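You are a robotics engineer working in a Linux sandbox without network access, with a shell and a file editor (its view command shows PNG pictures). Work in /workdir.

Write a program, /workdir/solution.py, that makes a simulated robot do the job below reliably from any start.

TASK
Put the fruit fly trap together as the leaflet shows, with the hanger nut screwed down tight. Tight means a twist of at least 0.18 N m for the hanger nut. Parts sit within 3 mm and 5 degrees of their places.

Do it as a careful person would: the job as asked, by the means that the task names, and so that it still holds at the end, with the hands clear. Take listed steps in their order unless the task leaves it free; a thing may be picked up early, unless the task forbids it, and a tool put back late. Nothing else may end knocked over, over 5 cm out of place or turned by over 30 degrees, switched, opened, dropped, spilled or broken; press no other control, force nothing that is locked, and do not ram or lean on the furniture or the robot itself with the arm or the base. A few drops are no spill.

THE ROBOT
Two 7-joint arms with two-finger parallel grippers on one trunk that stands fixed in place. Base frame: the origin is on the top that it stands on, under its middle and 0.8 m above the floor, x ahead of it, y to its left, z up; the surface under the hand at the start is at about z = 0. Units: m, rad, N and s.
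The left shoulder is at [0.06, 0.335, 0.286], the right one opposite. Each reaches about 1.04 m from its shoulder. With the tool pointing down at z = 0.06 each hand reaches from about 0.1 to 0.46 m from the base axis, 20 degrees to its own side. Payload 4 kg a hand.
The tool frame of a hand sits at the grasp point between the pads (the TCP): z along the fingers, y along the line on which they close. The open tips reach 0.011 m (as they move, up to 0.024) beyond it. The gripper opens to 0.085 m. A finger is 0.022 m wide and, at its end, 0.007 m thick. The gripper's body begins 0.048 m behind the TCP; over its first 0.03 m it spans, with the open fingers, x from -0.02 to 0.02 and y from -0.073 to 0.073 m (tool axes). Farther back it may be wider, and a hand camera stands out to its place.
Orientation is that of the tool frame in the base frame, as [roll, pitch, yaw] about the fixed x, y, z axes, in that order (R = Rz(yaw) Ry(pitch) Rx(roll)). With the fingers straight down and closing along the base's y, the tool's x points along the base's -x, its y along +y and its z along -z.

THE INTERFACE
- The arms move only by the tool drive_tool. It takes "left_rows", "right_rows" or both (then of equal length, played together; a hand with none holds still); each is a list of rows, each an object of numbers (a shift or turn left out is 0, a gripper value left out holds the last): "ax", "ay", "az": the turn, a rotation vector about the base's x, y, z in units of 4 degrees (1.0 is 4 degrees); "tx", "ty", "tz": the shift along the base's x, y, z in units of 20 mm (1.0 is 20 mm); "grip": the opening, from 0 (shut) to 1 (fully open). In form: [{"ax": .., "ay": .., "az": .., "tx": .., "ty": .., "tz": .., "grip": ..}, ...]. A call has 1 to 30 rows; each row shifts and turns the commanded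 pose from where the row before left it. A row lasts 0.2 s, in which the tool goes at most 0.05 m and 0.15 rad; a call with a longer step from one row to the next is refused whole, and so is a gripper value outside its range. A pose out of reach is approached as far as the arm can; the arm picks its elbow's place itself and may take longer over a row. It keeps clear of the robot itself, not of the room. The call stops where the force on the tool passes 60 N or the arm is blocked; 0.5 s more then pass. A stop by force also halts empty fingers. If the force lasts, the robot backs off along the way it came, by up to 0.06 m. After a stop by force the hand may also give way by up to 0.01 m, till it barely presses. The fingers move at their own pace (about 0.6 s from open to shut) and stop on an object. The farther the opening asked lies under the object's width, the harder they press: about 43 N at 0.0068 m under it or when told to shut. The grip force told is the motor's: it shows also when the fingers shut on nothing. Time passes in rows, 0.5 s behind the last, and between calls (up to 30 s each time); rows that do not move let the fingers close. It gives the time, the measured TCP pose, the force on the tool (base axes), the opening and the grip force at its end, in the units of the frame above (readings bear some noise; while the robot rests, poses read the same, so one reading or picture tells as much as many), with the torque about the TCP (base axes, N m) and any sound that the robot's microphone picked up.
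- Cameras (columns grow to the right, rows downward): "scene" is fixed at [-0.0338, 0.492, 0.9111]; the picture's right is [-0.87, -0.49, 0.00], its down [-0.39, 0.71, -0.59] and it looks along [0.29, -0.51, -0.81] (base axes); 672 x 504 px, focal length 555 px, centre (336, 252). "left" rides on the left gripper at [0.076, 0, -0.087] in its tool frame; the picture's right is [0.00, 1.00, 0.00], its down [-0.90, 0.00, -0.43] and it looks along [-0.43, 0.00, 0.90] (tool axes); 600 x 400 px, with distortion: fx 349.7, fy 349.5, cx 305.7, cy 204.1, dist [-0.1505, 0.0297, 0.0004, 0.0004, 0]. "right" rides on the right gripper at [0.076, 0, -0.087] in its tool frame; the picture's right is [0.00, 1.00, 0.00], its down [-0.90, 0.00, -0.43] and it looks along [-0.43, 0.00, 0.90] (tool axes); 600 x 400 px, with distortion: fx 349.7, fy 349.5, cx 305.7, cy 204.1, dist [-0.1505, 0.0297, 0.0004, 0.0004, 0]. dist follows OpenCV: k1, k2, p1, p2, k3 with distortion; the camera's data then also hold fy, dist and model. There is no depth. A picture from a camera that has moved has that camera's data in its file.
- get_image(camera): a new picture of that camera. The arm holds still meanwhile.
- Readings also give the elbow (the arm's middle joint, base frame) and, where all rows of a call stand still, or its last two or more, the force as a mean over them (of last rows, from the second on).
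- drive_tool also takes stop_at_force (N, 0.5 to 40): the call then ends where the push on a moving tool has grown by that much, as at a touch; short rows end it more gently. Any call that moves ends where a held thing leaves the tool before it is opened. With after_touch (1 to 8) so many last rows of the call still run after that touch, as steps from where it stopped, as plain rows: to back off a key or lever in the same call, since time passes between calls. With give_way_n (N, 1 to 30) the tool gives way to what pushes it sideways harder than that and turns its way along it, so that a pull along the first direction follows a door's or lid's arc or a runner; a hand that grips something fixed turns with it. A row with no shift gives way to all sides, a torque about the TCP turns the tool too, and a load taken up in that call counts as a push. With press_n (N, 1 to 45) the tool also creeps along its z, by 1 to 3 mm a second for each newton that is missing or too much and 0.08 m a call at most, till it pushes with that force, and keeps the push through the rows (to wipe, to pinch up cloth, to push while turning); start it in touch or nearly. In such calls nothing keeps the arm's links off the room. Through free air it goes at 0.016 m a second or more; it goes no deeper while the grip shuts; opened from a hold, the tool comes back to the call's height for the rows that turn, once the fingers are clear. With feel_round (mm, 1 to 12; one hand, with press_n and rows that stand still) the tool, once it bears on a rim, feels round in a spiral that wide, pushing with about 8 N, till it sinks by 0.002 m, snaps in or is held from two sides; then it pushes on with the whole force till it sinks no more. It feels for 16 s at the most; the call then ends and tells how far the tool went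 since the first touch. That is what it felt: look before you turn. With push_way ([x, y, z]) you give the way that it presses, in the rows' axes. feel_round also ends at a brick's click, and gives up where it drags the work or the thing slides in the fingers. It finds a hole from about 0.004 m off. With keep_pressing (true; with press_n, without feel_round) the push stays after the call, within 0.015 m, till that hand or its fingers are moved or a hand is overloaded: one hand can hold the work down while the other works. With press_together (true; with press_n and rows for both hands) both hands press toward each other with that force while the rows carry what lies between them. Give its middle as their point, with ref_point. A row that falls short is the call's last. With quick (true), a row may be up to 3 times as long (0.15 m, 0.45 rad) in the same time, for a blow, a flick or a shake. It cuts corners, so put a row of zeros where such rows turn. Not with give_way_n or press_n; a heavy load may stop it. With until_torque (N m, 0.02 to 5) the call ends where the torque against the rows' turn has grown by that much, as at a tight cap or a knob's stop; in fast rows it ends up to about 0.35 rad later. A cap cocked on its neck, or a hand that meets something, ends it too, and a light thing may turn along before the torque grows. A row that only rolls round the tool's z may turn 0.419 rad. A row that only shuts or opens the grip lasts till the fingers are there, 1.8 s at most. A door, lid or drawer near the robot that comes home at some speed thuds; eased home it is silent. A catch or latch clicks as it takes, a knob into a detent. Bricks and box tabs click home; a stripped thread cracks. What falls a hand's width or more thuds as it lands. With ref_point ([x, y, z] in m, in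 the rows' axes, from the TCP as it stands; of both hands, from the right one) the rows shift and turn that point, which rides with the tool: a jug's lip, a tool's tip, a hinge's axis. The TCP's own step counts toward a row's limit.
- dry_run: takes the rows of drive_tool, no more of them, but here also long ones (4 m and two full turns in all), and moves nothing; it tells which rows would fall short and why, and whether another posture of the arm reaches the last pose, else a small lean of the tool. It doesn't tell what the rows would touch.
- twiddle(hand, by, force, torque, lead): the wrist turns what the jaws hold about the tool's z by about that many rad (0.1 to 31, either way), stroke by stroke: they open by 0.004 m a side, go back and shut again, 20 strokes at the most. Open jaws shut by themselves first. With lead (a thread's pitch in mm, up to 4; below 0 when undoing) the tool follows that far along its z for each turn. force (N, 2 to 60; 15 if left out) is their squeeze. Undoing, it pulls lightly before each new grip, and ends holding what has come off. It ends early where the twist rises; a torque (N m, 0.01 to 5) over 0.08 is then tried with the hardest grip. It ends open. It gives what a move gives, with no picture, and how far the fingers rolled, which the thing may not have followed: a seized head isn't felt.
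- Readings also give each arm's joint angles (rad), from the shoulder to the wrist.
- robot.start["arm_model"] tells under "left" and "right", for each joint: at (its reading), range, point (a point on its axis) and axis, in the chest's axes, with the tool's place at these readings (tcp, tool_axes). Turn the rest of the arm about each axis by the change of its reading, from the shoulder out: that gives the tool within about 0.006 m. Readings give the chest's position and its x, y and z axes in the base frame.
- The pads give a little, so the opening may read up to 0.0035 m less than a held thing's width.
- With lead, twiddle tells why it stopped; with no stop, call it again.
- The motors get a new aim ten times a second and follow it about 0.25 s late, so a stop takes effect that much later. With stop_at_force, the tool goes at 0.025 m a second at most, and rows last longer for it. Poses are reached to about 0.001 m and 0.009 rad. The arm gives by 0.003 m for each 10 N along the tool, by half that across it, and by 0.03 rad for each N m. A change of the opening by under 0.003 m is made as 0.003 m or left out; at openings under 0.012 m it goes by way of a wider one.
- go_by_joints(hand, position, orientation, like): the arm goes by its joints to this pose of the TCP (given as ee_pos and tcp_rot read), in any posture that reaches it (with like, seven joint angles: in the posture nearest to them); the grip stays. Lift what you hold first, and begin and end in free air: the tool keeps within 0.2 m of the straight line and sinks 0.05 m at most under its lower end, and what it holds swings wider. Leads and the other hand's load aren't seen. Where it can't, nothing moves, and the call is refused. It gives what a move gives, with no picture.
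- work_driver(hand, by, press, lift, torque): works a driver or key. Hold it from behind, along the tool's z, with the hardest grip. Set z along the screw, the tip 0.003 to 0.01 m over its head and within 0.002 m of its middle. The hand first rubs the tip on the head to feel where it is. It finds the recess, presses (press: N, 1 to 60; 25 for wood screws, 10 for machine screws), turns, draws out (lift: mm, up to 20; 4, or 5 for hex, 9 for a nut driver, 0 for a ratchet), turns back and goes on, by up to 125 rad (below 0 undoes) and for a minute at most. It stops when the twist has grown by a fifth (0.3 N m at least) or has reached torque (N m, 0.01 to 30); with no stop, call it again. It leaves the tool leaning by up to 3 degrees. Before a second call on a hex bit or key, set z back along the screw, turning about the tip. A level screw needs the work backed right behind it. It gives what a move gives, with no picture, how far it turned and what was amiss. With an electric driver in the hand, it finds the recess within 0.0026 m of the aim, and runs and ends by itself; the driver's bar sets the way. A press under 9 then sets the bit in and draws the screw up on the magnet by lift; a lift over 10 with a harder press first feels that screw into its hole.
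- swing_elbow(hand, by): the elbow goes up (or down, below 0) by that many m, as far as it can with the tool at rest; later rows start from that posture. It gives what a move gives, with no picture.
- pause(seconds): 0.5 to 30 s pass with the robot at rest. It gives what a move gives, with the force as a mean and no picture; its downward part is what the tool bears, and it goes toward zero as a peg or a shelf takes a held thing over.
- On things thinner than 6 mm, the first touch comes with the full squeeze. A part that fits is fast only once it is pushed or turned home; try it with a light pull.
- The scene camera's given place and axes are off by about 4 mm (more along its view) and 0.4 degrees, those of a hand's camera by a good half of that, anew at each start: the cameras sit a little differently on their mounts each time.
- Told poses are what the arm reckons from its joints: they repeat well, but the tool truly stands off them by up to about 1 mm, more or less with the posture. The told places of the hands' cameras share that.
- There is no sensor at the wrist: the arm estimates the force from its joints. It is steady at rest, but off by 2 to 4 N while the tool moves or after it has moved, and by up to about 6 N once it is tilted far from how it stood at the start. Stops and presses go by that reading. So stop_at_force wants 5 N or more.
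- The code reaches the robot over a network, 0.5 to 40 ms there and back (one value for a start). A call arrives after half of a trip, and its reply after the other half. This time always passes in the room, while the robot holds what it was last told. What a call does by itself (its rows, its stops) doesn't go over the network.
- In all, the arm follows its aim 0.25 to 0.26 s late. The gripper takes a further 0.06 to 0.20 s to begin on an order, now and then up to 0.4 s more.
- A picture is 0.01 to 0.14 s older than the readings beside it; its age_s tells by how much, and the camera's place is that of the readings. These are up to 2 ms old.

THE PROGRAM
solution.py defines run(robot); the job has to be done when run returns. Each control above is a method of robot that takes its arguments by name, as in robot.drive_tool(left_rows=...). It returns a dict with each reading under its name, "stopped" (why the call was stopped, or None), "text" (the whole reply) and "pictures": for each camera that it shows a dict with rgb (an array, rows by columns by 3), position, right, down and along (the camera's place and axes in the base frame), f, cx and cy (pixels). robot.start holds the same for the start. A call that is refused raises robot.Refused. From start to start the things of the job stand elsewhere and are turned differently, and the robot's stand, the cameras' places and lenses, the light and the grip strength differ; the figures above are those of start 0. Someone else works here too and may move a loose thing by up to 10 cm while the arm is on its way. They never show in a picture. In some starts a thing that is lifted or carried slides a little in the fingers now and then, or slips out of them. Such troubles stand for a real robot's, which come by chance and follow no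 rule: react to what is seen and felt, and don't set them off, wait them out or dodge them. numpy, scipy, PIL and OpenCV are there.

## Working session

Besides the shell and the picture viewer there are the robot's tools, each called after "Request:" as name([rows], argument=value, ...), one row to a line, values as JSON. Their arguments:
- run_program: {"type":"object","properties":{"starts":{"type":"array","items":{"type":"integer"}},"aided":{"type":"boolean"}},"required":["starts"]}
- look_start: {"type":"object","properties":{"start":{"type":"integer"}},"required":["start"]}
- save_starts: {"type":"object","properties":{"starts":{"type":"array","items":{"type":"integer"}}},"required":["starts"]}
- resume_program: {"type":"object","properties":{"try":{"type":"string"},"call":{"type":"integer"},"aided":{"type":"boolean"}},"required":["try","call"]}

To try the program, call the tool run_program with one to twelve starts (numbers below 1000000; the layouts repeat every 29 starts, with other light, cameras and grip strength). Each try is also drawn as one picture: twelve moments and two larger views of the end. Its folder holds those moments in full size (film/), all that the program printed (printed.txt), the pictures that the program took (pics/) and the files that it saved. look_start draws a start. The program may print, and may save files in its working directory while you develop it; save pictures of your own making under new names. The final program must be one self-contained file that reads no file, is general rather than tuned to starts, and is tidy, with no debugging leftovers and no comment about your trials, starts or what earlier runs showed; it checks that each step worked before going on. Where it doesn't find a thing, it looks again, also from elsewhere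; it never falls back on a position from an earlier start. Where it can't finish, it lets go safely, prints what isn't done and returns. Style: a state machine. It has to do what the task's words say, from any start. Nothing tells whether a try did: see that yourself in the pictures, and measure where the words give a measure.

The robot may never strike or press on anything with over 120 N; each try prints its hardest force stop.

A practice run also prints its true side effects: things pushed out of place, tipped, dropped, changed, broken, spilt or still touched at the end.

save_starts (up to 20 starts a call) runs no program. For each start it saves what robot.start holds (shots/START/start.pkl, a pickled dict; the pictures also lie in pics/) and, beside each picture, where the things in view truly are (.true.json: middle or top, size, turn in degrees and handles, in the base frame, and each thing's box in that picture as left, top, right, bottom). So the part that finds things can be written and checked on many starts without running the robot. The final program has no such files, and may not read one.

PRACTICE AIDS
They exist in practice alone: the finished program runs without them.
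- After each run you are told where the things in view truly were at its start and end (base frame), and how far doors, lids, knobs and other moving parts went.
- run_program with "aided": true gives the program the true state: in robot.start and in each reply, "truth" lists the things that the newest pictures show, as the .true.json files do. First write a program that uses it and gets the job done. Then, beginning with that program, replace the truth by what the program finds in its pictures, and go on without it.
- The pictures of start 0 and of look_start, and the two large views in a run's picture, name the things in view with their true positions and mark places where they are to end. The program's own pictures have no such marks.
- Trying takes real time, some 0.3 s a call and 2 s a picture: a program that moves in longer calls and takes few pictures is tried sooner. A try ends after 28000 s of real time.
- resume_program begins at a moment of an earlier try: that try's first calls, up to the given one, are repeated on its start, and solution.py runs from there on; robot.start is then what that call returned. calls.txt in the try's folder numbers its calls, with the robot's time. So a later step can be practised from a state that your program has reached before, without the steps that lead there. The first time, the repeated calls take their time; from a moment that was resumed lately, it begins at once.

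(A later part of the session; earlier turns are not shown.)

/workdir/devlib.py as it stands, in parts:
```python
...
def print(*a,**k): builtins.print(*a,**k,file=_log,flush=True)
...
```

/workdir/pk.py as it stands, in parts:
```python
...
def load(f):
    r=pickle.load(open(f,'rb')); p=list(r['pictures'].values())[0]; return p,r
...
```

```bash
cd /workdir && cat src/c_vision.py src/d_find.py
```

```text
# ---------------------------------------------------------------- seeing

# A finger as boxes: half thickness, from and to outward of its pad, from and to behind its tip.
FINGER_BOXES = np.array([(12, -0.5, 9.5, 45, -1.5), (12, 0, 16, 45, 10), (15, 0, 25, 62, 37), (12, 15, 38, 90, 45),
                         (12, 30, 58, 95, 52), (21, -1, 22, 95, 52)]) * MM


def told_camera(picture):
    return Pose(np.array(picture["position"]), np.column_stack([picture[k] for k in ("right", "down", "along")]))


class Sight:
    """What a hand's camera takes in from one place, with its own fingers in the way."""

    def __init__(self, picture, camera, hand, opening):
        self.picture, self.camera, self.hand, self.opening = picture, camera, hand, opening
        self.focal = np.array([picture["f"], picture.get("fy", picture["f"])])
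        self.centre = np.array([picture["cx"], picture["cy"]]) - 0.5
        self.lens = np.array(picture.get("dist", np.zeros(5)), float)
        self.size = np.array(picture["rgb"].shape[1::-1])
        self.hidden = np.zeros(self.size[::-1], np.uint8)

    def hide(self, shape, pose):
        """Leaves out the part of the picture that this thing covers."""
        hull = cv2.convexHull(self.project(pose.place(shape.ring_points)).astype(np.int32))
        cv2.fillConvexPoly(self.hidden, hull, 1)
        cv2.polylines(self.hidden, [hull], True, 1, 12)
        return self

    def project(self, points):
        seen = (points - self.camera.p) @ self.camera.R
        x, y = np.moveaxis(seen[..., :2] / np.maximum(seen[..., 2:], 0.01), -1, 0)
        k1, k2, p1, p2, k3 = self.lens
        r2 = np.minimum(x * x + y * y, 2.0)
        gain = 1 + r2 * (k1 + r2 * (k2 + r2 * k3))
        bent = [x * gain + 2 * p1 * x * y + p2 * (r2 + 2 * x * x), y * gain + p1 * (r2 + 2 * y * y) + 2 * p2 * x * y]
        return np.stack(bent, -1) * self.focal + self.centre

    def shows(self, points):
        """Which points lie in the picture and not behind a finger."""
        pixels = self.project(points)
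        seen = ((pixels > 4) & (pixels < self.size - 5)).all(-1) & (sample(self.hidden, pixels) == 0)
        eye, ends = (self.camera.p - self.hand.p) @ self.hand.R, (points - self.hand.p) @ self.hand.R
        half, tip = self.opening / 2, fingertip(self.opening)
        for side in (-1, 1):
            for thick, inner, outer, back, front in FINGER_BOXES:
                box = np.array([(-thick, side * (half + inner), tip - back), (thick, side * (half + outer), tip - front)])
                with np.errstate(divide="ignore", invalid="ignore"):
                    a, b = ((corner - eye) / (ends - eye) for corner in box)
                seen &= np.minimum(a, b).max(-1) > np.minimum(np.maximum(a, b).min(-1), 1.05)
        return seen

    def edges_of(self, shape, pose):
        """The shape's visible edge points, their normals in the picture and the tints across them."""
        outline = shape.outline((self.camera.p - pose.p) @ pose.R)
        points = pose.place(outline.points)
        seen = self.shows(points)
        along = unit(self.project(points + 1e-4 * outline.tangents @ pose.R.T) - self.project(points))
        return outline.points[seen], (along[:, ::-1] * (-1, 1))[seen], outline.tints[seen]


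class View(Sight):
    """A sight with its picture."""

    def __init__(self, picture, camera, hand, opening):
        super().__init__(picture, camera, hand, opening)
        rgb = picture["rgb"].astype(np.float32)
        cast = np.median((rgb[::4, ::4] + 1) / (rgb[::4, ::4].mean(2, keepdims=True) + 1), axis=(0, 1))
        self.smooth = cv2.GaussianBlur(rgb / np.clip(cast, 0.9, 1.1), (0, 0), 0.7)

    def contrast(self, pixels, normals, tints, reach):
        """The expected kind of colour step across each edge point, in grey levels."""
        a, b = (sample(self.smooth, pixels + s * reach * normals) for s in (-1, 1))
        step = b - a
        plain = 0.6 * np.linalg.norm(step, axis=-1)
        return np.where(tints.any(-1), np.maximum((step * tints).sum(-1), 0), plain)


def sample(image, pixels):
    grid = pixels.reshape(-1, pixels.shape[-2], 2).astype(np.float32)
    values = cv2.remap(image, grid, None, cv2.INTER_LINEAR, borderMode=cv2.BORDER_REPLICATE)
    return values.reshape(pixels.shape[:-1] + image.shape[2:])


def strength(contrast):
    return contrast ** 2 / (contrast ** 2 + 7.0 ** 2)


def nearest_edges(view, pixels, normals, tints, spread):
    """Along each normal, the distance to the likeliest edge and that edge's strength."""
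    offsets = np.arange(-2.5 * spread - 1, 2.5 * spread + 1.01, 0.5)
    line = pixels[:, None] + offsets[:, None] * normals[:, None]
    sideways = (normals[:, ::-1] * (-1, 1))[:, None]
    profile = sum(view.contrast(line + s * sideways, normals[:, None], tints[:, None], 0.9) for s in (-1, 0, 1)) / 3
    before, here, after = profile[:, :-2], profile[:, 1:-1], profile[:, 2:]
    merit = np.sqrt(here) * ((here >= before) & (here > after)) * np.exp(-0.5 * (offsets[1:-1] / spread) ** 2)
    best = np.arange(len(pixels)), merit.argmax(1)
    fraction = 0.25 * (before - after)[best] / np.minimum((before - 2 * here + after)[best], -1e-6)
    return offsets[1:-1][best[1]] + np.clip(fraction, -0.25, 0.25), strength(here[best]) * (merit[best] > 0)


Fit = namedtuple("Fit", "pose support evidence")


def fit(views, shape, pose, slack, frame=np.eye(3), spreads=(4, 3, 2, 1.5, 1, 1)):
    """Moves the pose till the outline lies on the pictures' edges.

    slack gives how far it may be off: three shifts (m) and three turns (degrees) in `frame`.
    The support is the share of the outline that then has an edge under it; the evidence also
    grows with the outline's length.
    """
    scale = np.r_[slack[:3], np.radians(slack[3:])]
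    pivot = pose.at(shape.height / 2)

    def moved(change):
        spin = turn(frame @ (change[3:] * scale[3:]))
        return Pose(pivot + frame @ (change[:3] * scale[:3]) + spin @ (pose.p - pivot), spin @ pose.R)

    change = np.zeros(6)
    for spread in spreads:
        now, found = moved(change), []
        nudged = stacked([moved(change + 0.01 * step) for step in np.eye(6)])
        for view in views:
            points, normals, tints = view.edges_of(shape, now)
            if len(points):
                pixels = view.project(now.place(points))
                slopes = ((view.project(nudged.place(points)) - pixels) * normals).sum(-1).T / 0.01
                found.append(np.column_stack([*nearest_edges(view, pixels, normals, tints, spread), slopes,
                                              np.where(tints.any(1), 1.0, 0.5)]))
        if sum(map(len, found)) < 15:
            return Fit(pose, 0.0, -np.inf)
        found = np.vstack(found)
        offsets, strengths, slopes, worth = found[:, 0], found[:, 1], found[:, 2:8], found[:, 8]
        step = np.zeros(6)
        for _ in range(4):
            agree = strengths * worth / (1 + ((offsets - slopes @ step) / (0.6 * spread)) ** 2) ** 2
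            weighted = slopes.T * agree * 300 * len(views) / worth.sum() / spread
            step = np.linalg.solve(weighted @ slopes + np.eye(6), weighted @ offsets - change)
        change += step
    backed = strengths * np.exp(-0.5 * (offsets - slopes @ step) ** 2)
    return Fit(moved(change), np.average(backed, weights=worth), worth @ (backed - 0.3))


# ---------------------------------------------------------------- finding

CELL = 0.0015


def shift_grid(across, step, axes=np.eye(3)[:2]):
    line = np.arange(-math.ceil(across / step), math.ceil(across / step) + 1) * step
    return np.stack(np.meshgrid(line, line), -1).reshape(-1, 2) @ axes


def scan(view, shape, pose, across, axes=np.eye(3)[:2]):
    """The best of the places near this pose, the turn left as it is."""
    points, normals, tints = view.edges_of(shape, pose)
    if len(points) < 15:
        return Fit(pose, 0.0, -np.inf)
    thinned = slice(None, None, len(points) // 200 + 1)
    shifts = shift_grid(across, 2.2 * np.linalg.norm(pose.p - view.camera.p) / view.focal[0], axes)
    pixels = view.project(pose.place(points[thinned]) + shifts[:, None])
    contrast = view.contrast(pixels, normals[thinned], tints[thinned], 1.5)
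    support = np.average(strength(contrast / 2), 1, np.where(tints[thinned].any(1), 1.0, 0.5))
    return Fit(pose.shifted(shifts[support.argmax()]), support.max(), len(points) * (support.max() - 0.3))


def ring_kernel(inner, outer):
    reach = math.ceil(outer / CELL)
    x, y = np.mgrid[-reach:reach + 1, -reach:reach + 1] * CELL
    ring = (np.hypot(x, y) >= inner) & (np.hypot(x, y) <= outer)
    return (ring / ring.sum()).astype(np.float32), np.arctan2(y, x).astype(np.float32)


def cue_map(rgb, seen, cue):
    """How much each cell of a picture from straight above looks like the middle of a part."""
    grey = rgb.mean(2)
    if cue.kind == "rings":
        dx, dy = (cv2.Sobel(grey, cv2.CV_32F, *order, scale=0.25) for order in ((0, 1), (1, 0)))
        edge, way = strength(np.hypot(dx, dy)) * seen, 2 * np.arctan2(dy, dx)
        ring, bearing = ring_kernel(cue.inner, cue.outer)
        return 2 * sum(cv2.filter2D(edge * wave(way), -1, ring * wave(2 * bearing)) for wave in (np.cos, np.sin))
    if cue.kind == "dark":
        level = np.log(grey + 10)
        disc = (ring_kernel(0, 1.5 * cue.outer)[0] > 0).astype(np.uint8)
        likely = np.clip(cv2.morphologyEx(level, cv2.MORPH_BLACKHAT, disc) / 0.7, 0, 1.3)
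    else:
        chroma = rgb - grey[..., None]
        hue = unit(chroma) @ unit(np.array(TINTS[cue.kind]) - np.mean(TINTS[cue.kind]))
        likely = np.clip((hue - 0.75) / 0.15, 0, 1) * np.clip(np.linalg.norm(chroma, axis=2) / (grey + 30) / 0.12 - 0.5, 0, 1)
    return cv2.GaussianBlur((likely * seen).astype(np.float32), (0, 0), 0.5 * cue.outer / CELL)


def likely_places(view, cue, low, high):
    """Up to three places between these corners where the cue is strongest."""
    xs, ys = (np.arange(a - 0.04, b + 0.04, CELL) for a, b in zip(low, high))
    cells = np.stack(np.meshgrid(xs, ys, [BOARD_TOP + cue.level], indexing="ij"), -1)[:, :, 0]
    seen = cv2.resize(view.shows(cells[::3, ::3]).astype(np.float32), cells.shape[1::-1])
    heat = cue_map(sample(view.smooth, view.project(cells)), seen, cue)
    peaks = (heat == cv2.dilate(heat, np.ones((15, 15)))) & (heat > 0.2)
    peaks &= ((cells[..., :2] > low) & (cells[..., :2] < high)).all(-1)
    order = np.argsort(-heat[peaks])[:3]
    return cells[peaks][order[heat[peaks][order] > 0.5 * heat[peaks].max(initial=0)]]


def resting(shape, axes, xy, level):
    """The pose in which a shape with these axes rests on the level, its middle over xy."""
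    middle = axes[:, 2] * shape.height / 2
    return Pose(np.r_[xy[:2] - middle[:2], level - (shape.ring_points @ axes[2]).min()], axes)


def resting_axes(part):
    """The ways in which a part may lie about."""
    for tilt in part.tilts:
        ends = 180 if part.two_ended and tilt == 90 else 360
        for bearing in range(0, ends, 20 if tilt == 90 else 45) if tilt % 180 else (0,):
            for spin in range(0, 180, 60 if tilt else 30) if part.shape.eye else (0,):
                yield euler("ZYZ", bearing, tilt, spin)


def measure(views, part, pose, bench):
    """Fits a part freely, and again on its foot or flank where it turns out to rest like that."""
    spin = 20 if part.shape.eye else 0.01
    tilt = 8 if len(part.tilts) > 1 else 0.3
    free = fit(views, part.shape, pose, (0.004, 0.004, 0.004, tilt, tilt, spin), pose.R)
    middle, now = free.pose.at(part.shape.height / 2), free.pose.tilt()
    rest = 90 * round(now / 90)
    hinge = unit(np.cross(UP, free.pose.R[:, 2]))
    rested = resting(part.shape, turn(hinge * math.radians(rest - now)) @ free.pose.R, middle, bench.level(middle))
    if abs(rest - now) > 14 or abs(rested.at(part.shape.height / 2)[2] - middle[2]) > 0.01:
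        return free
    if rest == 90:
        frame = np.column_stack([rested.R[:, 2], np.cross(UP, rested.R[:, 2]), UP])
        flat = fit(views, part.shape, rested, (0.004, 0.004, 0.0007, spin, 0.5, 8), frame)
    else:
        flat = fit(views, part.shape, rested, (0.004, 0.004, 0.0007, 0.3, 0.3, spin))
    return flat if flat.support > 0.9 * free.support else free


def examine(view, part, place, bench):
    """The best account of the part at about this place, however it may lie."""
    tried = []
    for axes in resting_axes(part):
        pose = resting(part.shape, axes, place, bench.level(place))
        ray = place - view.camera.p
        slip = ray * (pose.at(part.cue.level)[2] - place[2]) / ray[2]
        tried.append(scan(view, part.shape, pose.shifted(slip * (1, 1, 0)), 0.007 + 0.15 * part.shape.radius))
    chosen = [tried[0]] + sorted(tried[1:], key=lambda found: -found.support)[:4]
    fits = [measure([view], part, found.pose, bench) for found in chosen]
    return max(fits, key=lambda found: found.evidence * (1.15 if found.pose.tilt() < 2 else 1))


def search(view, part, bench, low, high):
    """The best account of the part anywhere between these corners."""
    fits = [examine(view, part, place, bench) for place in likely_places(view, part.cue, low, high)]
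    return max(fits, key=lambda found: found.support, default=Fit(None, 0.0, -np.inf))
```

```bash
cd /workdir && cat src/e_arm.py src/f_bench.py vt.py
```

```text
# ---------------------------------------------------------------- the arms

class Trouble(Exception):
    """A step did not come off."""


class Chain:
    """One arm's kinematics, worked out for many postures at once."""

    def __init__(self, model, chest):
        self.rest, self.limits = np.array(model["at"]), np.array(model["range"])
        self.points, self.axes = np.array(model["point"]) + chest, unit(np.array(model["axis"]))
        self.tool = Pose(np.array(model["tcp"]) + chest, np.array(model["tool_axes"]).T)
        self.shoulder = np.r_[self.points[0, :2], self.points[1, 2]]
        self.upper, self.fore = (np.linalg.norm(self.points[i + 2] - self.points[i]) for i in (1, 3))
        self.hand = (self.tool.p - self.points[5]) @ self.tool.R[:, 2]
        self.sense = np.sign(self.axes[0, 2])

    def forward(self, joints):
        """The tool's poses, and the joints' points and axes."""
        frame, points, axes = Pose(np.zeros(3), np.eye(3)), [], []
        for point, axis, angle in zip(self.points, self.axes, (joints - self.rest).T):
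            spin = turn(angle[:, None] * axis)
            frame = frame @ Pose(point - spin @ point, spin)
            points.append(frame.p + frame.R @ point)
            axes.append(frame.R @ axis)
        return frame @ self.tool, np.stack(points, 1), np.stack(axes, 1)

    def _guess(self, goals):
        """Postures with the elbow straight up over the line from shoulder to wrist."""
        span = goals.at(-self.hand) - self.shoulder
        length = np.clip(np.linalg.norm(span, axis=1), 0.25, self.upper + self.fore - 0.01)
        bearing = np.arctan2(span[:, 1], span[:, 0])
        raised = np.arccos((self.upper ** 2 + length ** 2 - self.fore ** 2) / (2 * self.upper * length))
        joints = np.zeros((len(span), 7))
        joints[:, 0] = self.sense * bearing
        joints[:, 1] = np.arccos(unit(span)[:, 2]) - raised
        joints[:, 3] = np.arccos((length ** 2 - self.upper ** 2 - self.fore ** 2) / (2 * self.upper * self.fore))
        joints[:, 5] = 0.7
        heading = np.arctan2(goals.R[:, 0, 1], -goals.R[:, 1, 1])
        joints[:, 6] = self.sense * np.radians(wrapped(np.degrees(heading - bearing)))
        return joints

    def solve(self, goals, guess=None):
        """Postures for these tool poses, and the strain of each (inf where out of reach)."""
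        joints = self._guess(goals) if guess is None else guess.copy()
        middle, half = self.limits.mean(1), np.diff(self.limits).ravel() / 2
        for iteration in range(36):
            tool, points, axes = self.forward(joints)
            miss = np.c_[goals.p - tool.p, 0.3 * turn_between(tool.R, goals.R)]
            columns = np.concatenate([np.cross(axes, tool.p[:, None] - points), 0.3 * axes], 2)
            rows = np.swapaxes(columns, 1, 2)
            wish = -0.3 * ((joints - middle) / half) ** 7
            wish[:, :3] += 0.6 * np.cross(axes[:, :3], points[:, 3:4] - points[:, :3])[..., 2]
            wish *= iteration < 26
            left = miss[..., None] - rows @ wish[..., None]
            step = wish + (columns @ np.linalg.solve(rows @ columns + 2e-4 * np.eye(6), left))[..., 0]
            step *= np.minimum(1, 0.4 / np.abs(step).max(1, keepdims=True).clip(1e-9))
            joints = np.clip(joints + step, self.limits[:, 0] + 0.08, self.limits[:, 1] - 0.08)
        strain = (((joints - middle) / half) ** 8).sum(1) + 10 * np.maximum(0.45 - points[:, 3, 2], 0)
        return joints, np.where(np.linalg.norm(miss, axis=1) < 0.002, strain, np.inf)


class Arm:
    """One arm with its gripper and camera. `aim` is the pose last ordered, `pose` the one measured."""

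    TRAVEL_HEIGHT = 0.27

    def __init__(self, robot, name):
        self.robot, self.name = robot, name
        self.chain = Chain(robot.start["arm_model"][name], np.array(robot.start["chest position"]))
        self._read(robot.start)
        self.aim, self.mount_error = self.pose, np.zeros(6)
        self.mount = self.pose.inverse() @ told_camera(robot.start["pictures"][name])
        self.lens = robot.start["pictures"][name]

    def _read(self, reply):
        told = {key[len(self.name) + 1:]: value for key, value in reply.items() if key.startswith(self.name + "_")}
        self.pose = Pose(np.array(told["ee_pos"]), Rotation.from_euler("xyz", told["tcp_rot"]).as_matrix())
        self.joints, self.opening = np.array(told["joint angles"]), told["opening"]
        self.force, self.torque = np.array(told["contact_force"]), np.array(told["torque"])

    def drive(self, rows, **options):
        """Plays rows; tells why they were stopped, or None."""
        for first in range(0, len(rows), 30):
            reply = self.robot.drive_tool(**{self.name + "_rows": rows[first:first + 30]}, **options)
            self._read(reply)
            if reply["stopped"] or "press_n" in options:
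                self.aim = self.pose
            if reply["stopped"]:
                return reply["stopped"]
        return None

    def slide(self, *goals, step=0.04, **options):
        """Goes through the poses in straight lines; tells why it was stopped, or None."""
        rows = []
        for goal in goals:
            shift, spin = goal.p - self.aim.p, turn_between(self.aim.R, goal.R)
            count = max(math.ceil(max(np.linalg.norm(shift) / step, np.linalg.norm(spin) / 0.13)), 1)
            rows += [row(shift / count, spin / count)] * count
            self.aim = goal
        stopped = self.drive(rows + [{}], **options)
        if not stopped and (np.linalg.norm(self.pose.p - self.aim.p) > 0.005
                            or np.linalg.norm(turn_between(self.pose.R, self.aim.R)) > 0.05):
            self.aim = self.pose
            raise Trouble(f"the {self.name} arm fell short of its goal")
        return stopped

    def reach(self, *goals, **options):
        """As slide, where nothing may get in the way."""
        stopped = self.slide(*goals, **options)
        if stopped:
            raise Trouble(f"the {self.name} arm was stopped: {stopped}")

    def lower(self, distance, step=0.005):
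        """Goes straight down till it touches something; tells whether it did."""
        return bool(self.slide(self.aim.shifted(-distance * UP), step=step, stop_at_force=6))

    def high(self, pose):
        return pose.shifted(max(self.TRAVEL_HEIGHT - pose.p[2], 0) * UP)

    def travel(self, goal):
        """Goes up, over in an easy posture, and down to the goal."""
        if self.aim.p[2] < self.TRAVEL_HEIGHT - 0.005:
            self.reach(self.high(self.aim))
        low, _ = self.chain.solve(stacked([goal]))
        over = self.high(goal)
        posture = self.chain.solve(stacked([over]), low)[0][0]
        try:
            self._read(self.robot.go_by_joints(hand=self.name, position=over.p.tolist(), like=posture.tolist(),
                                               orientation=Rotation.from_matrix(over.R).as_euler("xyz").tolist()))
            arrived = np.linalg.norm(self.pose.p - over.p) < 0.003
            self.aim = over if arrived else self.pose
        except self.robot.Refused:
            share = np.linspace(0, 1, 9)[1:-1, None]
            swept = self.chain.forward(self.joints + share * (posture - self.joints))[0].R
            self.reach(*map(Pose, self.aim.p + share * (over.p - self.aim.p), swept), over)
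        self.reach(over, goal)

    def grip(self, opening):
        self.drive([{"grip": min(opening / 0.085, 1.0)}])

    def sight(self, hand, opening):
        """What the camera would see with the hand at this pose."""
        return Sight(self.lens, self.corrected(hand @ self.mount), hand, opening)

    def corrected(self, camera):
        return camera @ Pose(self.mount_error[:3], turn(self.mount_error[3:]))

    def look(self):
        picture = self.robot.get_image(camera=self.name)["pictures"][self.name]
        return View(picture, self.corrected(told_camera(picture)), self.pose, self.opening)

    def facing(self, target, distance, axes, pixel=(0.0, -0.1)):
        """The hand's pose that puts the target at this place in the picture (in focal lengths)."""
        eye = target - distance * unit(axes @ self.mount.R @ np.r_[pixel, 1])
        return Pose(eye - axes @ self.mount.p, axes)


def row(shift, spin):
    values = np.r_[shift / 0.02, np.degrees(spin) / 4]
    return dict(zip(("tx", "ty", "tz", "ax", "ay", "az"), values.tolist()))


# ---------------------------------------------------------------- the work place

BOARD_HALF, BOARD_TOP = np.array([0.095, 0.38]), 0.015
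# Upright keep-out cylinders as (x, y, radius, top): the robot's own posts in the base frame,
# and what stands beyond the board's ends, from the board's middle.
POSTS = np.array([(0.06, 0.33, 0.052, 0.4), (0.06, -0.33, 0.052, 0.4), (0.0, 0.0, 0.07, 1.0)])
BEYOND_ENDS = np.array([(-0.156, 0.581, 0.175, 0.2), (0.265, 0.566, 0.18, 0.55), (0.05, -0.5, 0.1, 0.045)])


def hand_balls(opening):
    """Balls (x, y, z, radius) that fill the gripper, its camera and the wrist."""
    half, tip = opening / 2, fingertip(opening)
    pairs = [(x, half + 0.0035, tip - 0.0035, 0.0035) for x in (-0.0075, 0.0075)]
    pairs += [(x, half + 0.005, tip - 0.02, 0.006) for x in (-0.006, 0.006)]
    pairs += [(0, half + 0.013, tip - 0.042, 0.015), (0, half / 2 + 0.036, -0.05, 0.02), (0, 0.025, -0.075, 0.025),
              (0.081, 0.008, -0.097, 0.024), (0.055, 0.025, -0.155, 0.025)]
    singles = [(0, 0, -0.115, 0.04), (0.05, 0, -0.115, 0.02)] + [(0, 0, z, 0.05) for z in (-0.16, -0.21, -0.26, -0.31)]
    return np.array(pairs + [(x, -y, z, r) for x, y, z, r in pairs] + singles)


def columns_round(shape, pose):
    """Upright cylinders (x, y, radius, top) that enclose a posed shape."""
    points = pose.place(np.vstack([shape.ring_points, [0, 0, shape.height]]))
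    found = []
    for top in np.unique(np.ceil(points[:, 2] / 0.004)) * 0.004:
        layer = points[points[:, 2] > top - 0.004, :2]
        middle = (layer.min(0) + layer.max(0)) / 2
        found.append((*middle, max(np.linalg.norm(layer - middle, axis=1).max(), 0.004), top))
    return np.array(found)


class Bench:
    """The board, and the room that the things on and round it leave for a hand."""

    def __init__(self):
        self.board = np.array([0.26, 0.08])
        self.things = {}

    def level(self, xy):
        """The height of what bears a thing here."""
        return np.where((np.abs(xy[..., :2] - self.board) < BOARD_HALF).all(-1), BOARD_TOP, 0.0)

    def columns(self, without):
        loose = [columns_round(*thing) for name, thing in self.things.items() if name not in without]
        return np.vstack([POSTS, BEYOND_ENDS + np.r_[self.board, 0, 0], *loose])

    def room(self, centres, radii, without=()):
        """The least gap between each set of balls and the things, the board and bench aside."""
        columns = self.columns(without)
        aside = np.linalg.norm(centres[..., None, :2] - columns[:, :2], axis=-1) - columns[:, 2]
        above = centres[..., None, 2] - columns[:, 3]
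        gaps = np.hypot(np.maximum(aside, 0), np.maximum(above, 0)).min(-1)
        leaning_things = self.board[0] + BOARD_HALF[0] + 0.005 + 0.5 * centres[..., 2]
        return (np.minimum(gaps, 0.9 * (leaning_things - centres[..., 0])) - radii).min(-1)

    def headroom(self, centres, radii):
        """The least gap between each set of balls and the board or the bench."""
        aside = np.linalg.norm(np.maximum(np.abs(centres[..., :2] - self.board) - BOARD_HALF, 0), axis=-1)
        over_board = np.hypot(aside, np.maximum(centres[..., 2] - BOARD_TOP, 0))
        return (np.minimum(over_board, centres[..., 2]) - radii).min(-1)

    def cost(self, arm, hands, opening, without=(), rises=(0.0,)):
        """How awkward each pose of the hand is; inf where it does not fit or cannot be reached."""
        balls = hand_balls(opening)
        centres = hands.place(balls[:, :3])
        room = self.room(centres, balls[:, 3], without)
        fits = (room > 0.002) & (self.headroom(centres, balls[:, 3]) > 0.001)
        cost = np.where(fits, 60 * np.maximum(0.025 - room, 0), np.inf)
        joints = None
        for rise in rises if fits.any() else ():
            joints, strain = arm.chain.solve(hands.pick(fits).shifted(rise * UP), joints)
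            cost[fits] += strain / len(rises)
        return cost


import pickle,cv2,numpy as np,json,glob
from trap import *
CAM=Pose(np.array([0.076,0,-0.087]),np.column_stack([[0,1,0],[-0.9026,0,-0.4305],[-0.4305,0,0.9026]]))
def mkview(p,opening=0.085,err=np.zeros(6)):
    cam=Pose(np.array(p['position']),np.column_stack([p[k] for k in ('right','down','along')]))
    return View(p,cam@Pose(err[:3],turn(err[3:])),cam@CAM.inverse(),opening)
def pv(f,opening=0.085,err=np.zeros(6)):
    r=pickle.load(open(f,'rb')); p=list(r['pictures'].values())[0]; v=mkview(p,opening,err); v.truth={t['name']:t for t in r.get('truth',[])}; v.cam=list(r['pictures'])[0]; return v
def overlay(v,shape,pose,size=440,gamma=0.7,box=None):
    pts,n,t=v.edges_of(shape,pose); px=v.project(pose.place(pts))
    allp=v.project(pose.place(np.vstack([shape.ring_points,[[0,0,shape.height]]]))) if box is None else box
    lo,hi=allp.min(0),allp.max(0); c=(lo+hi)/2; h=(hi-lo).max()/2+8; s=size/2/h
    M=np.array([[s,0,size/2-s*c[0]],[0,s,size/2-s*c[1]]])
    im=cv2.warpAffine((255*(v.picture['rgb'][:,:,::-1]/255.)**gamma).astype(np.uint8),M,(size,size),flags=cv2.INTER_CUBIC)
    for p,nn,tt in zip(px,n,t):
        q=M@np.r_[p,1]; cv2.circle(im,(int(q[0]*8),int(q[1]*8)),8,(0,255,255) if tt.any() else (255,255,0),-1,cv2.LINE_AA,3)
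    return im
def sheet(ims,cols,out='v/a.png'):
    ims=list(ims); ims+= [0*ims[0]]*(-len(ims)%cols)
    cv2.imwrite(out,np.vstack([np.hstack(ims[i:i+cols]) for i in range(0,len(ims),cols)]))
def label(im,s): cv2.putText(im,s,(3,13),0,0.42,(0,0,0),3); cv2.putText(im,s,(3,13),0,0.42,(255,255,255),1); return im
PT={'trap base':BASE,'strainer disc':STRAINER,'lure holder':HOLDER,'lure ring':RING,'trap sleeve':SLEEVE,'entry plate':PLATE,'rain shield':SHIELD,'hanger nut':NUT}
SH={k:p.shape for k,p in PT.items()}
```

View /workdir/start0/pics/000_scene.png

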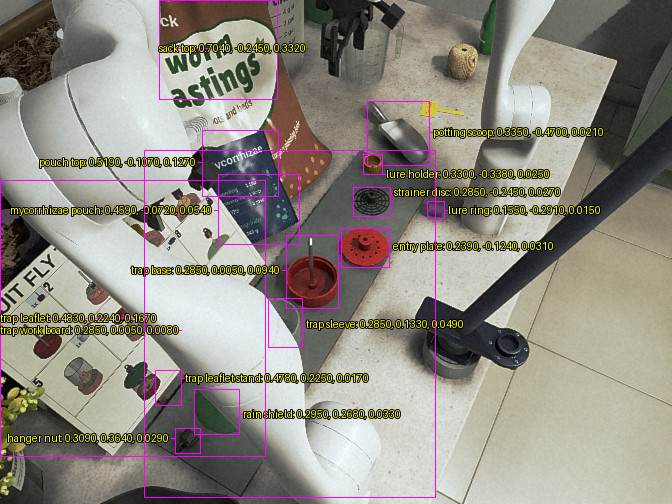

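```bash
cd /workdir && cat solution.py && cat t3.py && cat t6.py && ls runs runs/021_start7 && cat shots/0/pics/*scene*.true.json | head -60; cat tab.py
```

```text
import sys,pickle; sys.path.insert(0,'/workdir')
from trap import *
import time
def run(robot):
    log=open('log.txt','w')
    T={t['name']:t for t in robot.start['truth']}
    L,R=Arm(robot,'left'),Arm(robot,'right')
    b=Bench(); b.board=np.array(T['trap base']['centre'][:2])
    SH={'trap base':BASE,'strainer disc':STRAINER,'lure holder':HOLDER,'lure ring':RING,'trap sleeve':SLEEVE,'entry plate':PLATE,'rain shield':SHIELD,'hanger nut':NUT}
    for n,s in SH.items():
        if n in T: b.things[n]=(s,Pose(np.array(T[n]['centre'])-s.height/2*UP,np.eye(3)))
    park={L:Pose(np.array([.18,.55,.36]),hand_axes(0,0)),R:Pose(np.array([.18,-.55,.36]),hand_axes(0,0))}
    k=0
    for a,o in ((R,L),(L,R)):
      o.travel(park[o])
      for n in (('lure holder','strainer disc','entry plate','trap base','lure ring') if a is R else ('trap base','trap sleeve','rain shield','hanger nut')):
        if n not in b.things: continue
        c=b.things[n][1].at(SH[n].height/2); D=0.25 if n=='trap base' else 0.17
        for lean,hs in ((25,range(-180,180,30)),(-10,(0,30,-30,60,-60)),(-10,(180,150,-150,120,-120)),(-35,range(-180,180,15))):
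            H=stacked([a.facing(c,D,hand_axes(h,lean),(0,-0.1)) for h in hs])
            cost=b.cost(a,H,0.085)+0.002*np.abs(wrapped(np.array(hs)-heading_of(a.aim.R)))
            i=cost.argmin()
            if cost[i]>2: print(n,lean,'none',file=log); continue
            t0=time.time()
            try: a.travel(H.pick(i))
            except Trouble as e: print(e,file=log); continue
            r=robot.get_image(camera=a.name); r['hand']=(a.pose.p,a.pose.R); pickle.dump(r,open('%02d_%s.pkl'%(k,n.split()[1]),'wb')); k+=1
            print(k-1,a.name,n,lean,list(hs)[i],round(cost[i],2),a.joints,a.chain.solve(H.pick([i]))[0].round(2),round(time.time()-t0,1),file=log,flush=True)
from vt import *
import sys
D=sorted(glob.glob('runs/021_start7/*.pkl'))
def views(n,errs): 
    out=[]
    for f in D:
        if f.endswith(n.split()[1]+'.pkl'):
            v=pv(f); out.append(pv(f,err=errs[v.cam]))
    return out
# camera error from the outer outlines of simple parts
def calib(rows):
    keys=sorted({r[0] for r in rows}); A=[];y=[]
    for k,v,p in rows:
        c=(p-v.camera.p)@v.camera.R; a=np.zeros((3,6+2*len(keys))); R=v.camera.R
        a[:,:3]=-R; a[:,3:6]=R@np.cross(np.eye(3),c); i=6+2*keys.index(k); a[0,i]=a[1,i+1]=1
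        A.append(a/5e-4); y.append((p-[0,0,.015])/5e-4)
    A=np.vstack(A+[np.c_[np.diag([1/.0025]*3+[1/.005]*3),np.zeros((6,2*len(keys)))]]); y=np.concatenate(y+[np.zeros(6)])
    x=np.linalg.lstsq(A,y,rcond=None)[0]; print('res',np.round((A@x-y)[:-6].reshape(-1,3)*.5,1).tolist()); return x[:6],dict(zip(keys,x[6:].reshape(-1,2)))
XY={'strainer disc':(.285,-.195),'entry plate':(.285,-.075),'trap base':(.285,.055),'lure ring':(.243,-.288),'trap sleeve':(.295,.193),'rain shield':(.295,.318)}
if __name__=='__main__':
    errs={'left':np.zeros(6),'right':np.zeros(6)}; rows={'left':[],'right':[]}; ims=[]
    for n in XY:
        for v in views(n,errs):
            r=fit([v],SH[n],Pose(np.array([*XY[n],.015]),np.eye(3)),(.005,.005,.005,.2,.2,.01),spreads=(6,5,4,3,2,1.5,1,1))
            print(n,v.cam,np.round((r.pose.p-[*XY[n],.015])*1e3,1),round(r.support,2)); rows[v.cam].append((n,v,r.pose.p))
            if n in sys.argv[1:]: ims.append(overlay(v,SH[n],r.pose,400))
    for h in rows: e,xy=calib(rows[h]); print(h,e*1e3,xy)
    sheet(ims,4)
from vt import *
import time,sys
res={}; bad=[]
for s in range(int(sys.argv[1]),int(sys.argv[2])):
    st=pickle.load(open(f'shots/{s}/start.pkl','rb')); T={}
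    for f in glob.glob(f'shots/{s}/pics/*.true.json'):
        d=json.load(open(f)); d=d if isinstance(d,list) else d.get('things',d); T.update({t['name']:t for t in d})
    b=Bench(); b.board=np.array(T['trap base']['centre'][:2])
    for cam in ('left','right'):
        v=mkview(st['pictures'][cam])
        for n,p in PT.items():
            t0=time.time(); r=search(v,p,b,np.array([.07,b.board[1]-.5]),b.board+[.095,.5]); dt=time.time()-t0
            c=np.array(T[n]['centre']) if n in T else None
            vis=0 if c is None else v.shows(c*[1,1,0]+[0,0,min(c[2],.04)]+p.shape.radius*np.array([[1,0,0],[-1,0,0],[0,1,0],[0,-1,0]])).mean()
            e=99 if r.pose is None or c is None else np.linalg.norm(r.pose.at(p.shape.height/2)-c)*1e3
            tl=0 if r.pose is None else r.pose.tilt(); te=abs(min(tl,180-tl) -T[n]['tilt']) if p.two_ended and n in T else abs(tl-T[n]['tilt']) if n in T else 0
            ok=e<9 and te<15
            res.setdefault(n,[]).append((s,cam,vis,ok,r.support,r.evidence,e,te,dt))
            if (vis==1 and not ok) or (not ok and r.support>.5 and e>20):
                if r.pose is not None: bad.append(label(overlay(v,p.shape,r.pose,200),f'{s}{cam[0]} {n.split()[1]} {r.support:.2f} e{e:.0f} t{tl:.0f} v{vis}'))
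for n,r in res.items():
    print(n,'dt %.1f'%np.mean([x[-1] for x in r]),'visible',sum(x[2]==1 for x in r),'ok',sum(x[2]==1 and x[3] for x in r))
    print('  true ',np.round(sorted(x[4] for x in r if x[3]),2)[:14]); print('  false',np.round(sorted(x[4] for x in r if x[6]>20),2)[::-1][:10])
if bad: sheet(bad[:48],8,'v/c%s.png'%sys.argv[1])
runs:
002_start1
004_start14
005_start14
006_start14
007_start14
008_start14
009_start14
010_start14
011_start14
012_start14
013_start14
014_start14
015_start14
016_start14
017_start14
018_start14
019_start14
020_start14
021_start7

runs/021_start7:
00_holder.pkl
01_holder.pkl
02_disc.pkl
03_disc.pkl
04_disc.pkl
05_disc.pkl
06_plate.pkl
07_plate.pkl
08_plate.pkl
09_plate.pkl
10_base.pkl
11_base.pkl
12_base.pkl
13_base.pkl
14_ring.pkl
15_ring.pkl
16_base.pkl
17_base.pkl
18_base.pkl
19_base.pkl
20_sleeve.pkl
21_sleeve.pkl
22_sleeve.pkl
23_sleeve.pkl
24_shield.pkl
25_shield.pkl
26_shield.pkl
calls.txt
film
film.png
log.txt
pics
printed.txt
solution.py
{"time_s": 0.0, "things": [{"name": "strainer disc", "centre": [0.285, -0.245, 0.027], "size": [0.08, 0.08, 0.024], "yaw": -90.0, "tilt": 0, "foot_top_z": [0.015, 0.039], "box": [353, 187, 390, 216]}, {"name": "lure holder", "centre": [0.33, -0.338, 0.025], "size": [0.042, 0.042, 0.02], "yaw": -90.0, "tilt": 0, "foot_top_z": [0.015, 0.035], "box": [363, 154, 382, 174]}, {"name": "lure ring", "centre": [0.155, -0.291, 0.015], "size": [0.03, 0.03, 0.032], "yaw": -73.0, "tilt": 90, "foot_top_z": [-0.005, 0.035], "box": [427, 201, 444, 218]}, {"name": "trap sleeve", "centre": [0.285, 0.133, 0.049], "size": [0.09, 0.09, 0.068], "yaw": -90.0, "tilt": 0, "foot_top_z": [0.015, 0.083], "box": [268, 298, 302, 347]}, {"name": "entry plate", "centre": [0.239, -0.124, 0.031], "size": [0.096, 0.096, 0.032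], "yaw": 140.0, "tilt": 0, "foot_top_z": [0.015, 0.047], "box": [341, 228, 389, 267]}, {"name": "rain shield", "centre": [0.295, 0.268, 0.033], "size": [0.116, 0.116, 0.036], "yaw": -90.0, "tilt": 0, "foot_top_z": [0.015, 0.051], "box": [194, 389, 239, 434]}, {"name": "hanger nut", "centre": [0.309, 0.364, 0.029], "size": [0.028, 0.028, 0.037], "yaw": 81.0, "tilt": 90, "foot_top_z": [0.015, 0.043], "box": [175, 428, 200, 453]}, {"name": "trap leaflet", "centre": [0.483, 0.224, 0.167], "size": [0.42, 0.193, 0.265], "yaw": -91.0, "tilt": 0, "foot_top_z": [0.034, 0.299], "box": [0, 180, 265, 456]}, {"name": "trap leaflet stand", "centre": [0.478, 0.225, 0.017], "size": [0.22, 0.17, 0.034], "yaw": -90.0, "tilt": 0, "foot_top_z": [0.0, 0.034], "box": [155, 370, 181, 405]}, {"name": "pouch top", "centre": [0.519, -0.107, 0.127], "corners": [[0.587, -0.059, 0.163], [0.526, -0.03, 0.092], [0.454, -0.15, 0.092], [0.508, -0.19, 0.163]], "top_z": 0.176, "box": [202, 130, 278, 196]}, {"name": "measuring spoon", "centre": [0.51, 0.056, 0.004], "size": [0.122, 0.039, 0.019], "yaw": -25.0, "tilt": 10, "foot_top_z": [-0.016, 0.025]}, {"name": "mycorrhizae pouch", "centre": [0.459, -0.072, 0.054], "size": [0.152, 0.052, 0.1], "yaw": -121.0, "tilt": 43, "foot_top_z": [0.0, 0.109], "box": [218, 174, 299, 244]}, {"name": "trap base", "centre": [0.285, 0.005, 0.094], "size": [0.098, 0.098, 0.157], "yaw": -90.0, "tilt": 0, "foot_top_z": [0.015, 0.172], "box": [286, 235, 338, 308]}, {"name": "sack top", "centre": [0.704, -0.245, 0.332], "corners": [[0.768, -0.072, 0.297], [0.695, -0.093, 0.213], [0.603, -0.396, 0.225], [0.764, -0.353, 0.213]], "top_z": 0.477, "box": [159, 0, 277, 99]}, {"name": "trap work board", "centre": [0.285, 0.005, 0.008], "size": [0.76, 0.19, 0.015], "yaw": -90.0, "tilt":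 0, "foot_top_z": [0.0, 0.015], "box": [144, 150, 435, 497]}, {"name": "potting scoop", "centre": [0.335, -0.47, 0.021], "size": [0.219, 0.075, 0.041], "yaw": -28.0, "tilt": 0, "foot_top_z": [0.0, 0.041], "handles": [[0.393, -0.5, 0.025]], "box": [367, 101, 429, 165]}]}import json,glob,pickle,numpy as np
T={}
for s in range(29):
    d={}
    for c in ['scene','left','right']:
        for t in json.load(open(f'shots/{s}/pics/000_{c}.true.json'))['things']:
            d[t['name']]=t
    T[s]=d
names=sorted(set(n for d in T.values() for n in d))
print(names)
for n in ['trap base','trap work board','strainer disc','lure holder','lure ring','trap sleeve','entry plate','rain shield','hanger nut','trap leaflet']:
    print('==',n)
    for s in T:
        t=T[s].get(n)
        if t: print(s,t['centre'],t['size'],t['yaw'],t['tilt'],t['foot_top_z'])
        else: print(s,None)
for s in range(29):
    p=pickle.load(open(f'shots/{s}/start.pkl','rb'))
    c=p['pictures']['scene']
    print(s,p['left_ee_pos'],p['right_ee_pos'],c['position'],c['along'],c['f'],c['rgb'].shape,p['pictures']['left']['f'],p['pictures']['left']['rgb'].shape)
```

```bash
cd /workdir && cat > tab2.py <<'E'
import json,pickle,numpy as np
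for s in range(29):
    d={}
    for c in ['scene','left','right']:
        for t in json.load(open(f'shots/{s}/pics/000_{c}.true.json'))['things']: d[t['name']]=t
    b=d.get('trap work board')['centre']; p=pickle.load(open(f'shots/{s}/start.pkl','rb'))
    o=f'{s:2d} B{b[0]*1e3:.0f},{b[1]*1e3:.0f}'
    for n in ['strainer disc','lure holder','lure ring','trap sleeve','entry plate','rain shield','hanger nut']:
        t=d.get(n)
        o+=' | '+(f"{t['centre'][0]*1e3:.0f},{t['centre'][1]*1e3:.0f}"+(f" t{t['tilt']} y{t['yaw']:.0f}" if t['tilt'] else '') if t else '-')
    print(o,np.round(p['left_ee_pos'],2),np.round(p['right_ee_pos'],2))
E
python3 tab2.py; cat runs/021_start7/calls.txt | head -12; cat runs/021_start7/printed.txt | tail -5
```

```text
 0 B285,5 | 285,-245 | 330,-338 | 155,-291 t90 y-73 | 285,133 | 239,-124 | 295,268 | 309,364 t90 y81 [0.44 0.12 0.29] [ 0.37 -0.28  0.33]
 1 B285,55 | 231,-203 | 330,-288 | 206,-290 | 285,183 | 285,-75 | 295,318 | - [0.44 0.12 0.26] [ 0.5  -0.22  0.31]
 2 B285,55 | 285,-195 | 330,-288 | 157,-225 t90 y86 | 323,195 | 285,-75 | 295,318 | 192,471 t90 y97 [0.42 0.19 0.35] [ 0.43 -0.16  0.32]
 3 B235,55 | 190,-207 | 280,-288 | 143,-67 | 235,183 | 235,-75 | 245,318 | 158,198 t90 y64 [0.36 0.09 0.35] [ 0.4  -0.23  0.36]
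 4 B285,55 | - | 330,-288 | 272,-278 | 242,173 | 285,-75 | 308,309 | 340,411 t90 y73 [0.45 0.11 0.29] [ 0.43 -0.17  0.37]
 5 B285,105 | 278,-132 | 330,-238 | 154,-194 t90 y-82 | 285,233 | 285,-25 | 295,368 | 268,555 t90 y-101 [0.38 0.27 0.32] [ 0.36 -0.1   0.35]
 6 B235,5 | 235,-245 | 280,-338 | 157,-319 | 254,147 | 235,-125 | 245,268 | 288,380 t90 y101 [0.37 0.07 0.33] [ 0.45 -0.3   0.26]
 7 B285,55 | 285,-195 | 181,-306 t38 y-95 | 243,-288 | 295,193 | 285,-75 | 295,318 | - [0.44 0.14 0.3 ] [ 0.47 -0.27  0.27]
 8 B285,55 | 285,-195 | 259,-286 | 150,-280 t90 y-88 | 285,183 | 221,-76 | 210,307 | 345,320 t90 y25 [0.37 0.08 0.37] [ 0.45 -0.31  0.33]
 9 B285,55 | 285,-195 | 267,-283 | 191,-245 | 285,183 | 285,-75 | 295,318 | 285,405 t90 y-81 [0.44 0.14 0.3 ] [ 0.47 -0.27  0.36]
10 B285,105 | 285,-145 | 307,-231 | 199,-172 | 253,229 | 266,-22 | 295,368 | 220,488 t90 y138 [0.4  0.22 0.34] [ 0.36 -0.1   0.37]
11 B285,155 | 285,-95 | 330,-188 | 160,-163 t90 y-97 | 285,283 | 241,20 | 218,433 | 209,220 t90 y-93 [0.4  0.22 0.36] [ 0.45 -0.11  0.33]
1 5.0 s go_by_joints
2 6.1 s drive_tool
3 8.0 s go_by_joints
4 9.9 s drive_tool
5 9.9 s get_image
6 11.7 s drive_tool
7 19.4 s go_by_joints
8 21.3 s drive_tool
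9 21.4 s get_image
10 23.1 s drive_tool
11 30.3 s go_by_joints
12 32.2 s drive_toolTraceback (most recent call last):
  File "/workdir/tab2.py", line 6, in <module>
    b=d.get('trap work board')['centre']; p=pickle.load(open(f'shots/{s}/start.pkl','rb'))
      ~~~~~~~~~~~~~~~~~~~~~~~~^^^^^^^^^^
TypeError: 'NoneType' object is not subscriptable
```

```bash
cd /workdir && sed -i "s/b=d.get('trap work board')\['centre'\]/b=(d.get('trap work board') or d.get('trap base') or {'centre':[0,0]})['centre']/; s/range(29)/range(12,29)/" tab2.py && python3 tab2.py; cat devlib.py | head -80
```

```text
12 B285,55 | 242,-195 | 330,-288 | 157,-331 t90 y-84 | 274,172 | 285,-75 | 219,303 | - [0.49 0.23 0.32] [ 0.43 -0.16  0.36]
13 B285,5 | 285,-245 | 194,-251 | 203,-307 | 232,132 | 285,-125 | 295,268 | 306,364 t90 y14 [0.44 0.12 0.27] [ 0.43 -0.33  0.32]
14 B285,55 | 285,-195 | 330,-288 | 158,-268 t90 y-90 | 285,183 | 278,-82 | 295,318 | 267,423 t90 y133 [0.44 0.12 0.3 ] [ 0.43 -0.17  0.29]
15 B285,5 | 285,-245 | 193,-140 | 154,-222 t90 y-82 | 226,134 | 285,-125 | - | 341,158 t90 y117 [0.46 0.06 0.37] [ 0.44 -0.44  0.28]
16 B285,55 | 285,-195 | 192,-169 | 225,-302 | 285,183 | 219,-63 | 218,309 | - [0.43 0.16 0.34] [ 0.5  -0.2   0.28]
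17 B285,55 | 285,-195 | 179,-230 t34 y-56 | 250,-269 | 228,167 | 261,-70 | 210,314 | 340,414 t90 y176 [0.49 0.24 0.32] [ 0.49 -0.22  0.27]
18 B235,55 | 235,-195 | - | 221,-278 | 160,165 | 235,-75 | 245,318 | 149,413 t90 y-152 [0.44 0.12 0.31] [ 0.5  -0.2   0.28]
19 B235,55 | 235,-195 | 280,-288 | 193,-288 | 189,187 | 198,-75 | 245,318 | 156,347 t90 y96 [0.44 0.12 0.29] [ 0.41 -0.21  0.37]
20 B285,55 | 210,-201 | 330,-288 | 206,-305 | 228,184 | 285,-75 | 295,318 | 291,418 t90 y16 [0.36 0.11 0.37] [ 0.42 -0.18  0.3 ]
21 B285,5 | 285,-245 | 301,-330 | 148,-266 t90 y87 | 285,133 | 285,-125 | 295,268 | 208,298 t90 y54 [0.46 0.04 0.37] [ 0.36 -0.28  0.34]
22 B0,0 | 235,-245 | 244,-350 | 151,-202 | 200,119 | 235,-125 | 245,268 | 260,365 t90 y-21 [0.54 0.08 0.29] [ 0.47 -0.26  0.28]
23 B285,55 | 285,-195 | 330,-288 | 273,-271 | 266,171 | 285,-75 | 295,318 | 220,430 t90 y62 [0.43 0.15 0.34] [ 0.48 -0.25  0.29]
24 B285,55 | 285,-195 | 306,-284 | 160,-233 t90 y-83 | 231,179 | 285,-75 | 295,318 | 310,408 t90 y-32 [0.43 0.17 0.35] [ 0.43 -0.17  0.32]
25 B235,5 | 193,-317 | 280,-338 | 109,-117 t90 y88 | 204,130 | 235,-125 | 245,268 | - [0.43 0.16 0.31] [ 0.45 -0.31  0.33]
26 B285,55 | 285,-195 | 330,-288 | - | 213,181 | 285,-75 | 295,318 | 320,187 t90 y32 [0.46 0.06 0.37] [ 0.47 -0.28  0.32]
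27 B285,55 | 282,-209 | 180,-275 t37 y-49 | 191,-108 | 285,183 | 285,-75 | 271,370 | 202,250 t90 y-95 [0.44 0.13 0.31] [ 0.42 -0.2   0.36]
28 B285,5 | 204,-252 | 330,-338 | 312,-218 | 221,123 | 285,-125 | 295,268 | 353,178 t90 y-1 [0.45 0.07 0.37] [ 0.41 -0.35  0.31]
import numpy as np, pickle, math
from scipy.spatial.transform import Rotation as Rot
DOWN=np.diag([-1.,1,-1])
def rz(a): return Rot.from_euler('z',a,degrees=True).as_matrix()
def ry(a): return Rot.from_euler('y',a,degrees=True).as_matrix()
def rx(a): return Rot.from_euler('x',a,degrees=True).as_matrix()
def ori(yaw,tilt):
    # tilt>0: fingers lean forward (away from camera side); camera goes low
    return rz(yaw)@ry(-tilt)@DOWN
class Dev:
    def __init__(s,robot):
        s.r=robot; s.last=robot.start; s.n=0
    def pose(s,h):
        return np.array(s.last[h+'_ee_pos']),Rot.from_euler('xyz',s.last[h+'_tcp_rot']).as_matrix()
    def call(s,name,**k):
        s.last=getattr(s.r,name)(**k); return s.last
    def move(s,h,p,R=None,grip=None,step=0.03,astep=0.12,**k):
        p0,R0=s.pose(h)
        if R is None: R=R0
        d=np.array(p)-p0; w=Rot.from_matrix(R@R0.T).as_rotvec()
        n=max(1,int(math.ceil(max(np.linalg.norm(d)/step,np.linalg.norm(w)/astep))))
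        row=dict(zip(['tx','ty','tz'],(d/n/0.02).tolist())); row.update(zip(['ax','ay','az'],(np.degrees(w)/n/4).tolist()))
        if grip is not None: row['grip']=grip
        while n>0:
            m=min(n,30); n-=m
            s.call('drive_tool',**{h+'_rows':[row]*m},**k)
            if s.last['stopped']: print('STOP',s.last['stopped'][:90]); break
        q,Q=s.pose(h)
        print(h,'at',q,'err mm',np.round((q-p)*1e3,1),'deg',round(np.degrees(Rot.from_matrix(Q@R.T).magnitude()),2),'F',s.last[h+'_contact_force'],'open',s.last[h+'_opening'],s.last[h+'_finger_force'],'j',s.last[h+'_joint angles'])
    def grip(s,h,g):
        s.call('drive_tool',**{h+'_rows':[{'grip':g}]})
        print('grip',s.last[h+'_opening'],s.last[h+'_finger_force'])
    def cam(s,h,target,dist,yaw,elev,**k):
        # camera looks at target from dist; elev = degrees from vertical
        R=ori(yaw,elev-25.5)
        a=R@np.array([-0.4307,0,0.9026])
        c=np.array(target)-a*dist
        s.move(h,c-R@np.array([0.076,0,-0.087]),R,**k)
    def pic(s,c,name=None):
        r=s.r.get_image(camera=c); s.n+=1
        pickle.dump(r,open(f'{name or s.n}.pkl','wb'))
        return r
from kin import Kin
def hl(head,lean): return rz(head)@ry(-lean)@np.diag([1.,-1,-1])
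def _go(s,h,p,R,seed=None):
    k=Kin(s.r.start,h); q=np.array(s.last[h+'_joint angles'])
    best=None
    for sd in ([q] if seed is None else [seed])+[np.array([a,0.3,0,1.9,0,1,b]) for a in (-0.8,0.8) for b in (-1.5,1.5)]:
        qq,e=k.ik(np.array(p),R,sd)
        c=e*1e4+np.abs(qq-q).max()*0.2+(np.abs((qq-k.lim.mean(1))/(k.lim[:,1]-k.lim[:,0])*2)**8).sum()
        if best is None or c<best[0]: best=(c,qq,e)
    t0=s.last['t']
    s.call('go_by_joints',hand=h,position=[float(x) for x in p],orientation=Rot.from_matrix(R).as_euler('xyz').tolist(),like=best[1].tolist())
    a,Q=s.pose(h)
    print('go',h,'dt',round(s.last['t']-t0,1),'err',np.round((a-p)*1e3,1),round(np.degrees(Rot.from_matrix(Q@R.T).magnitude()),2),'got',s.last[h+'_joint angles'],s.last['stopped'])
Dev.go=_go
def _truth(s,name,cam='scene'):
    r=s.r.get_image(camera=cam)
    for t in r['truth']:
        if name in t['name']: print('  truth',t['name'],t['centre'],'yaw',t.get('yaw'),'tilt',t.get('tilt'),t.get('foot_top_z'))
    return r
Dev.truth=_truth
import builtins
_log=open('log.txt','a')
def print(*a,**k): builtins.print(*a,**k,file=_log,flush=True)
def _mv(s,h,p,R=None,grip=None,step=0.03,astep=0.12,quiet=True,**k):
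    if not hasattr(s,'cmd'): s.cmd={}
    p0,R0=s.cmd.get(h) or s.pose(h)
    if R is None: R=R0
    d=np.array(p)-p0; w=Rot.from_matrix(R@R0.T).as_rotvec()
    n=max(1,int(math.ceil(max(np.linalg.norm(d)/step,np.linalg.norm(w)/astep))))
    row=dict(zip(['tx','ty','tz'],(d/n/0.02).tolist())); row.update(zip(['ax','ay','az'],(np.degrees(w)/n/4).tolist()))
    if grip is not None: row['grip']=grip
    s.cmd[h]=(np.array(p),R)
    while n>0:
        m=min(n,30); n-=m
        s.call('drive_tool',**{h+'_rows':[row]*m},**k)
        if s.last['stopped']: print('STOP',s.last['stopped'][:90]); s.cmd[h]=s.pose(h); quiet=False; break
    q,Q=s.pose(h)
    if not quiet or np.linalg.norm(q-p)>0.0015: print(h,'at',q,'err mm',np.round((q-p)*1e3,1),'deg',round(np.degrees(Rot.from_matrix(Q@R.T).magnitude()),2),'F',s.last[h+'_contact_force'],'open',s.last[h+'_opening'],s.last[h+'_joint angles'])
```

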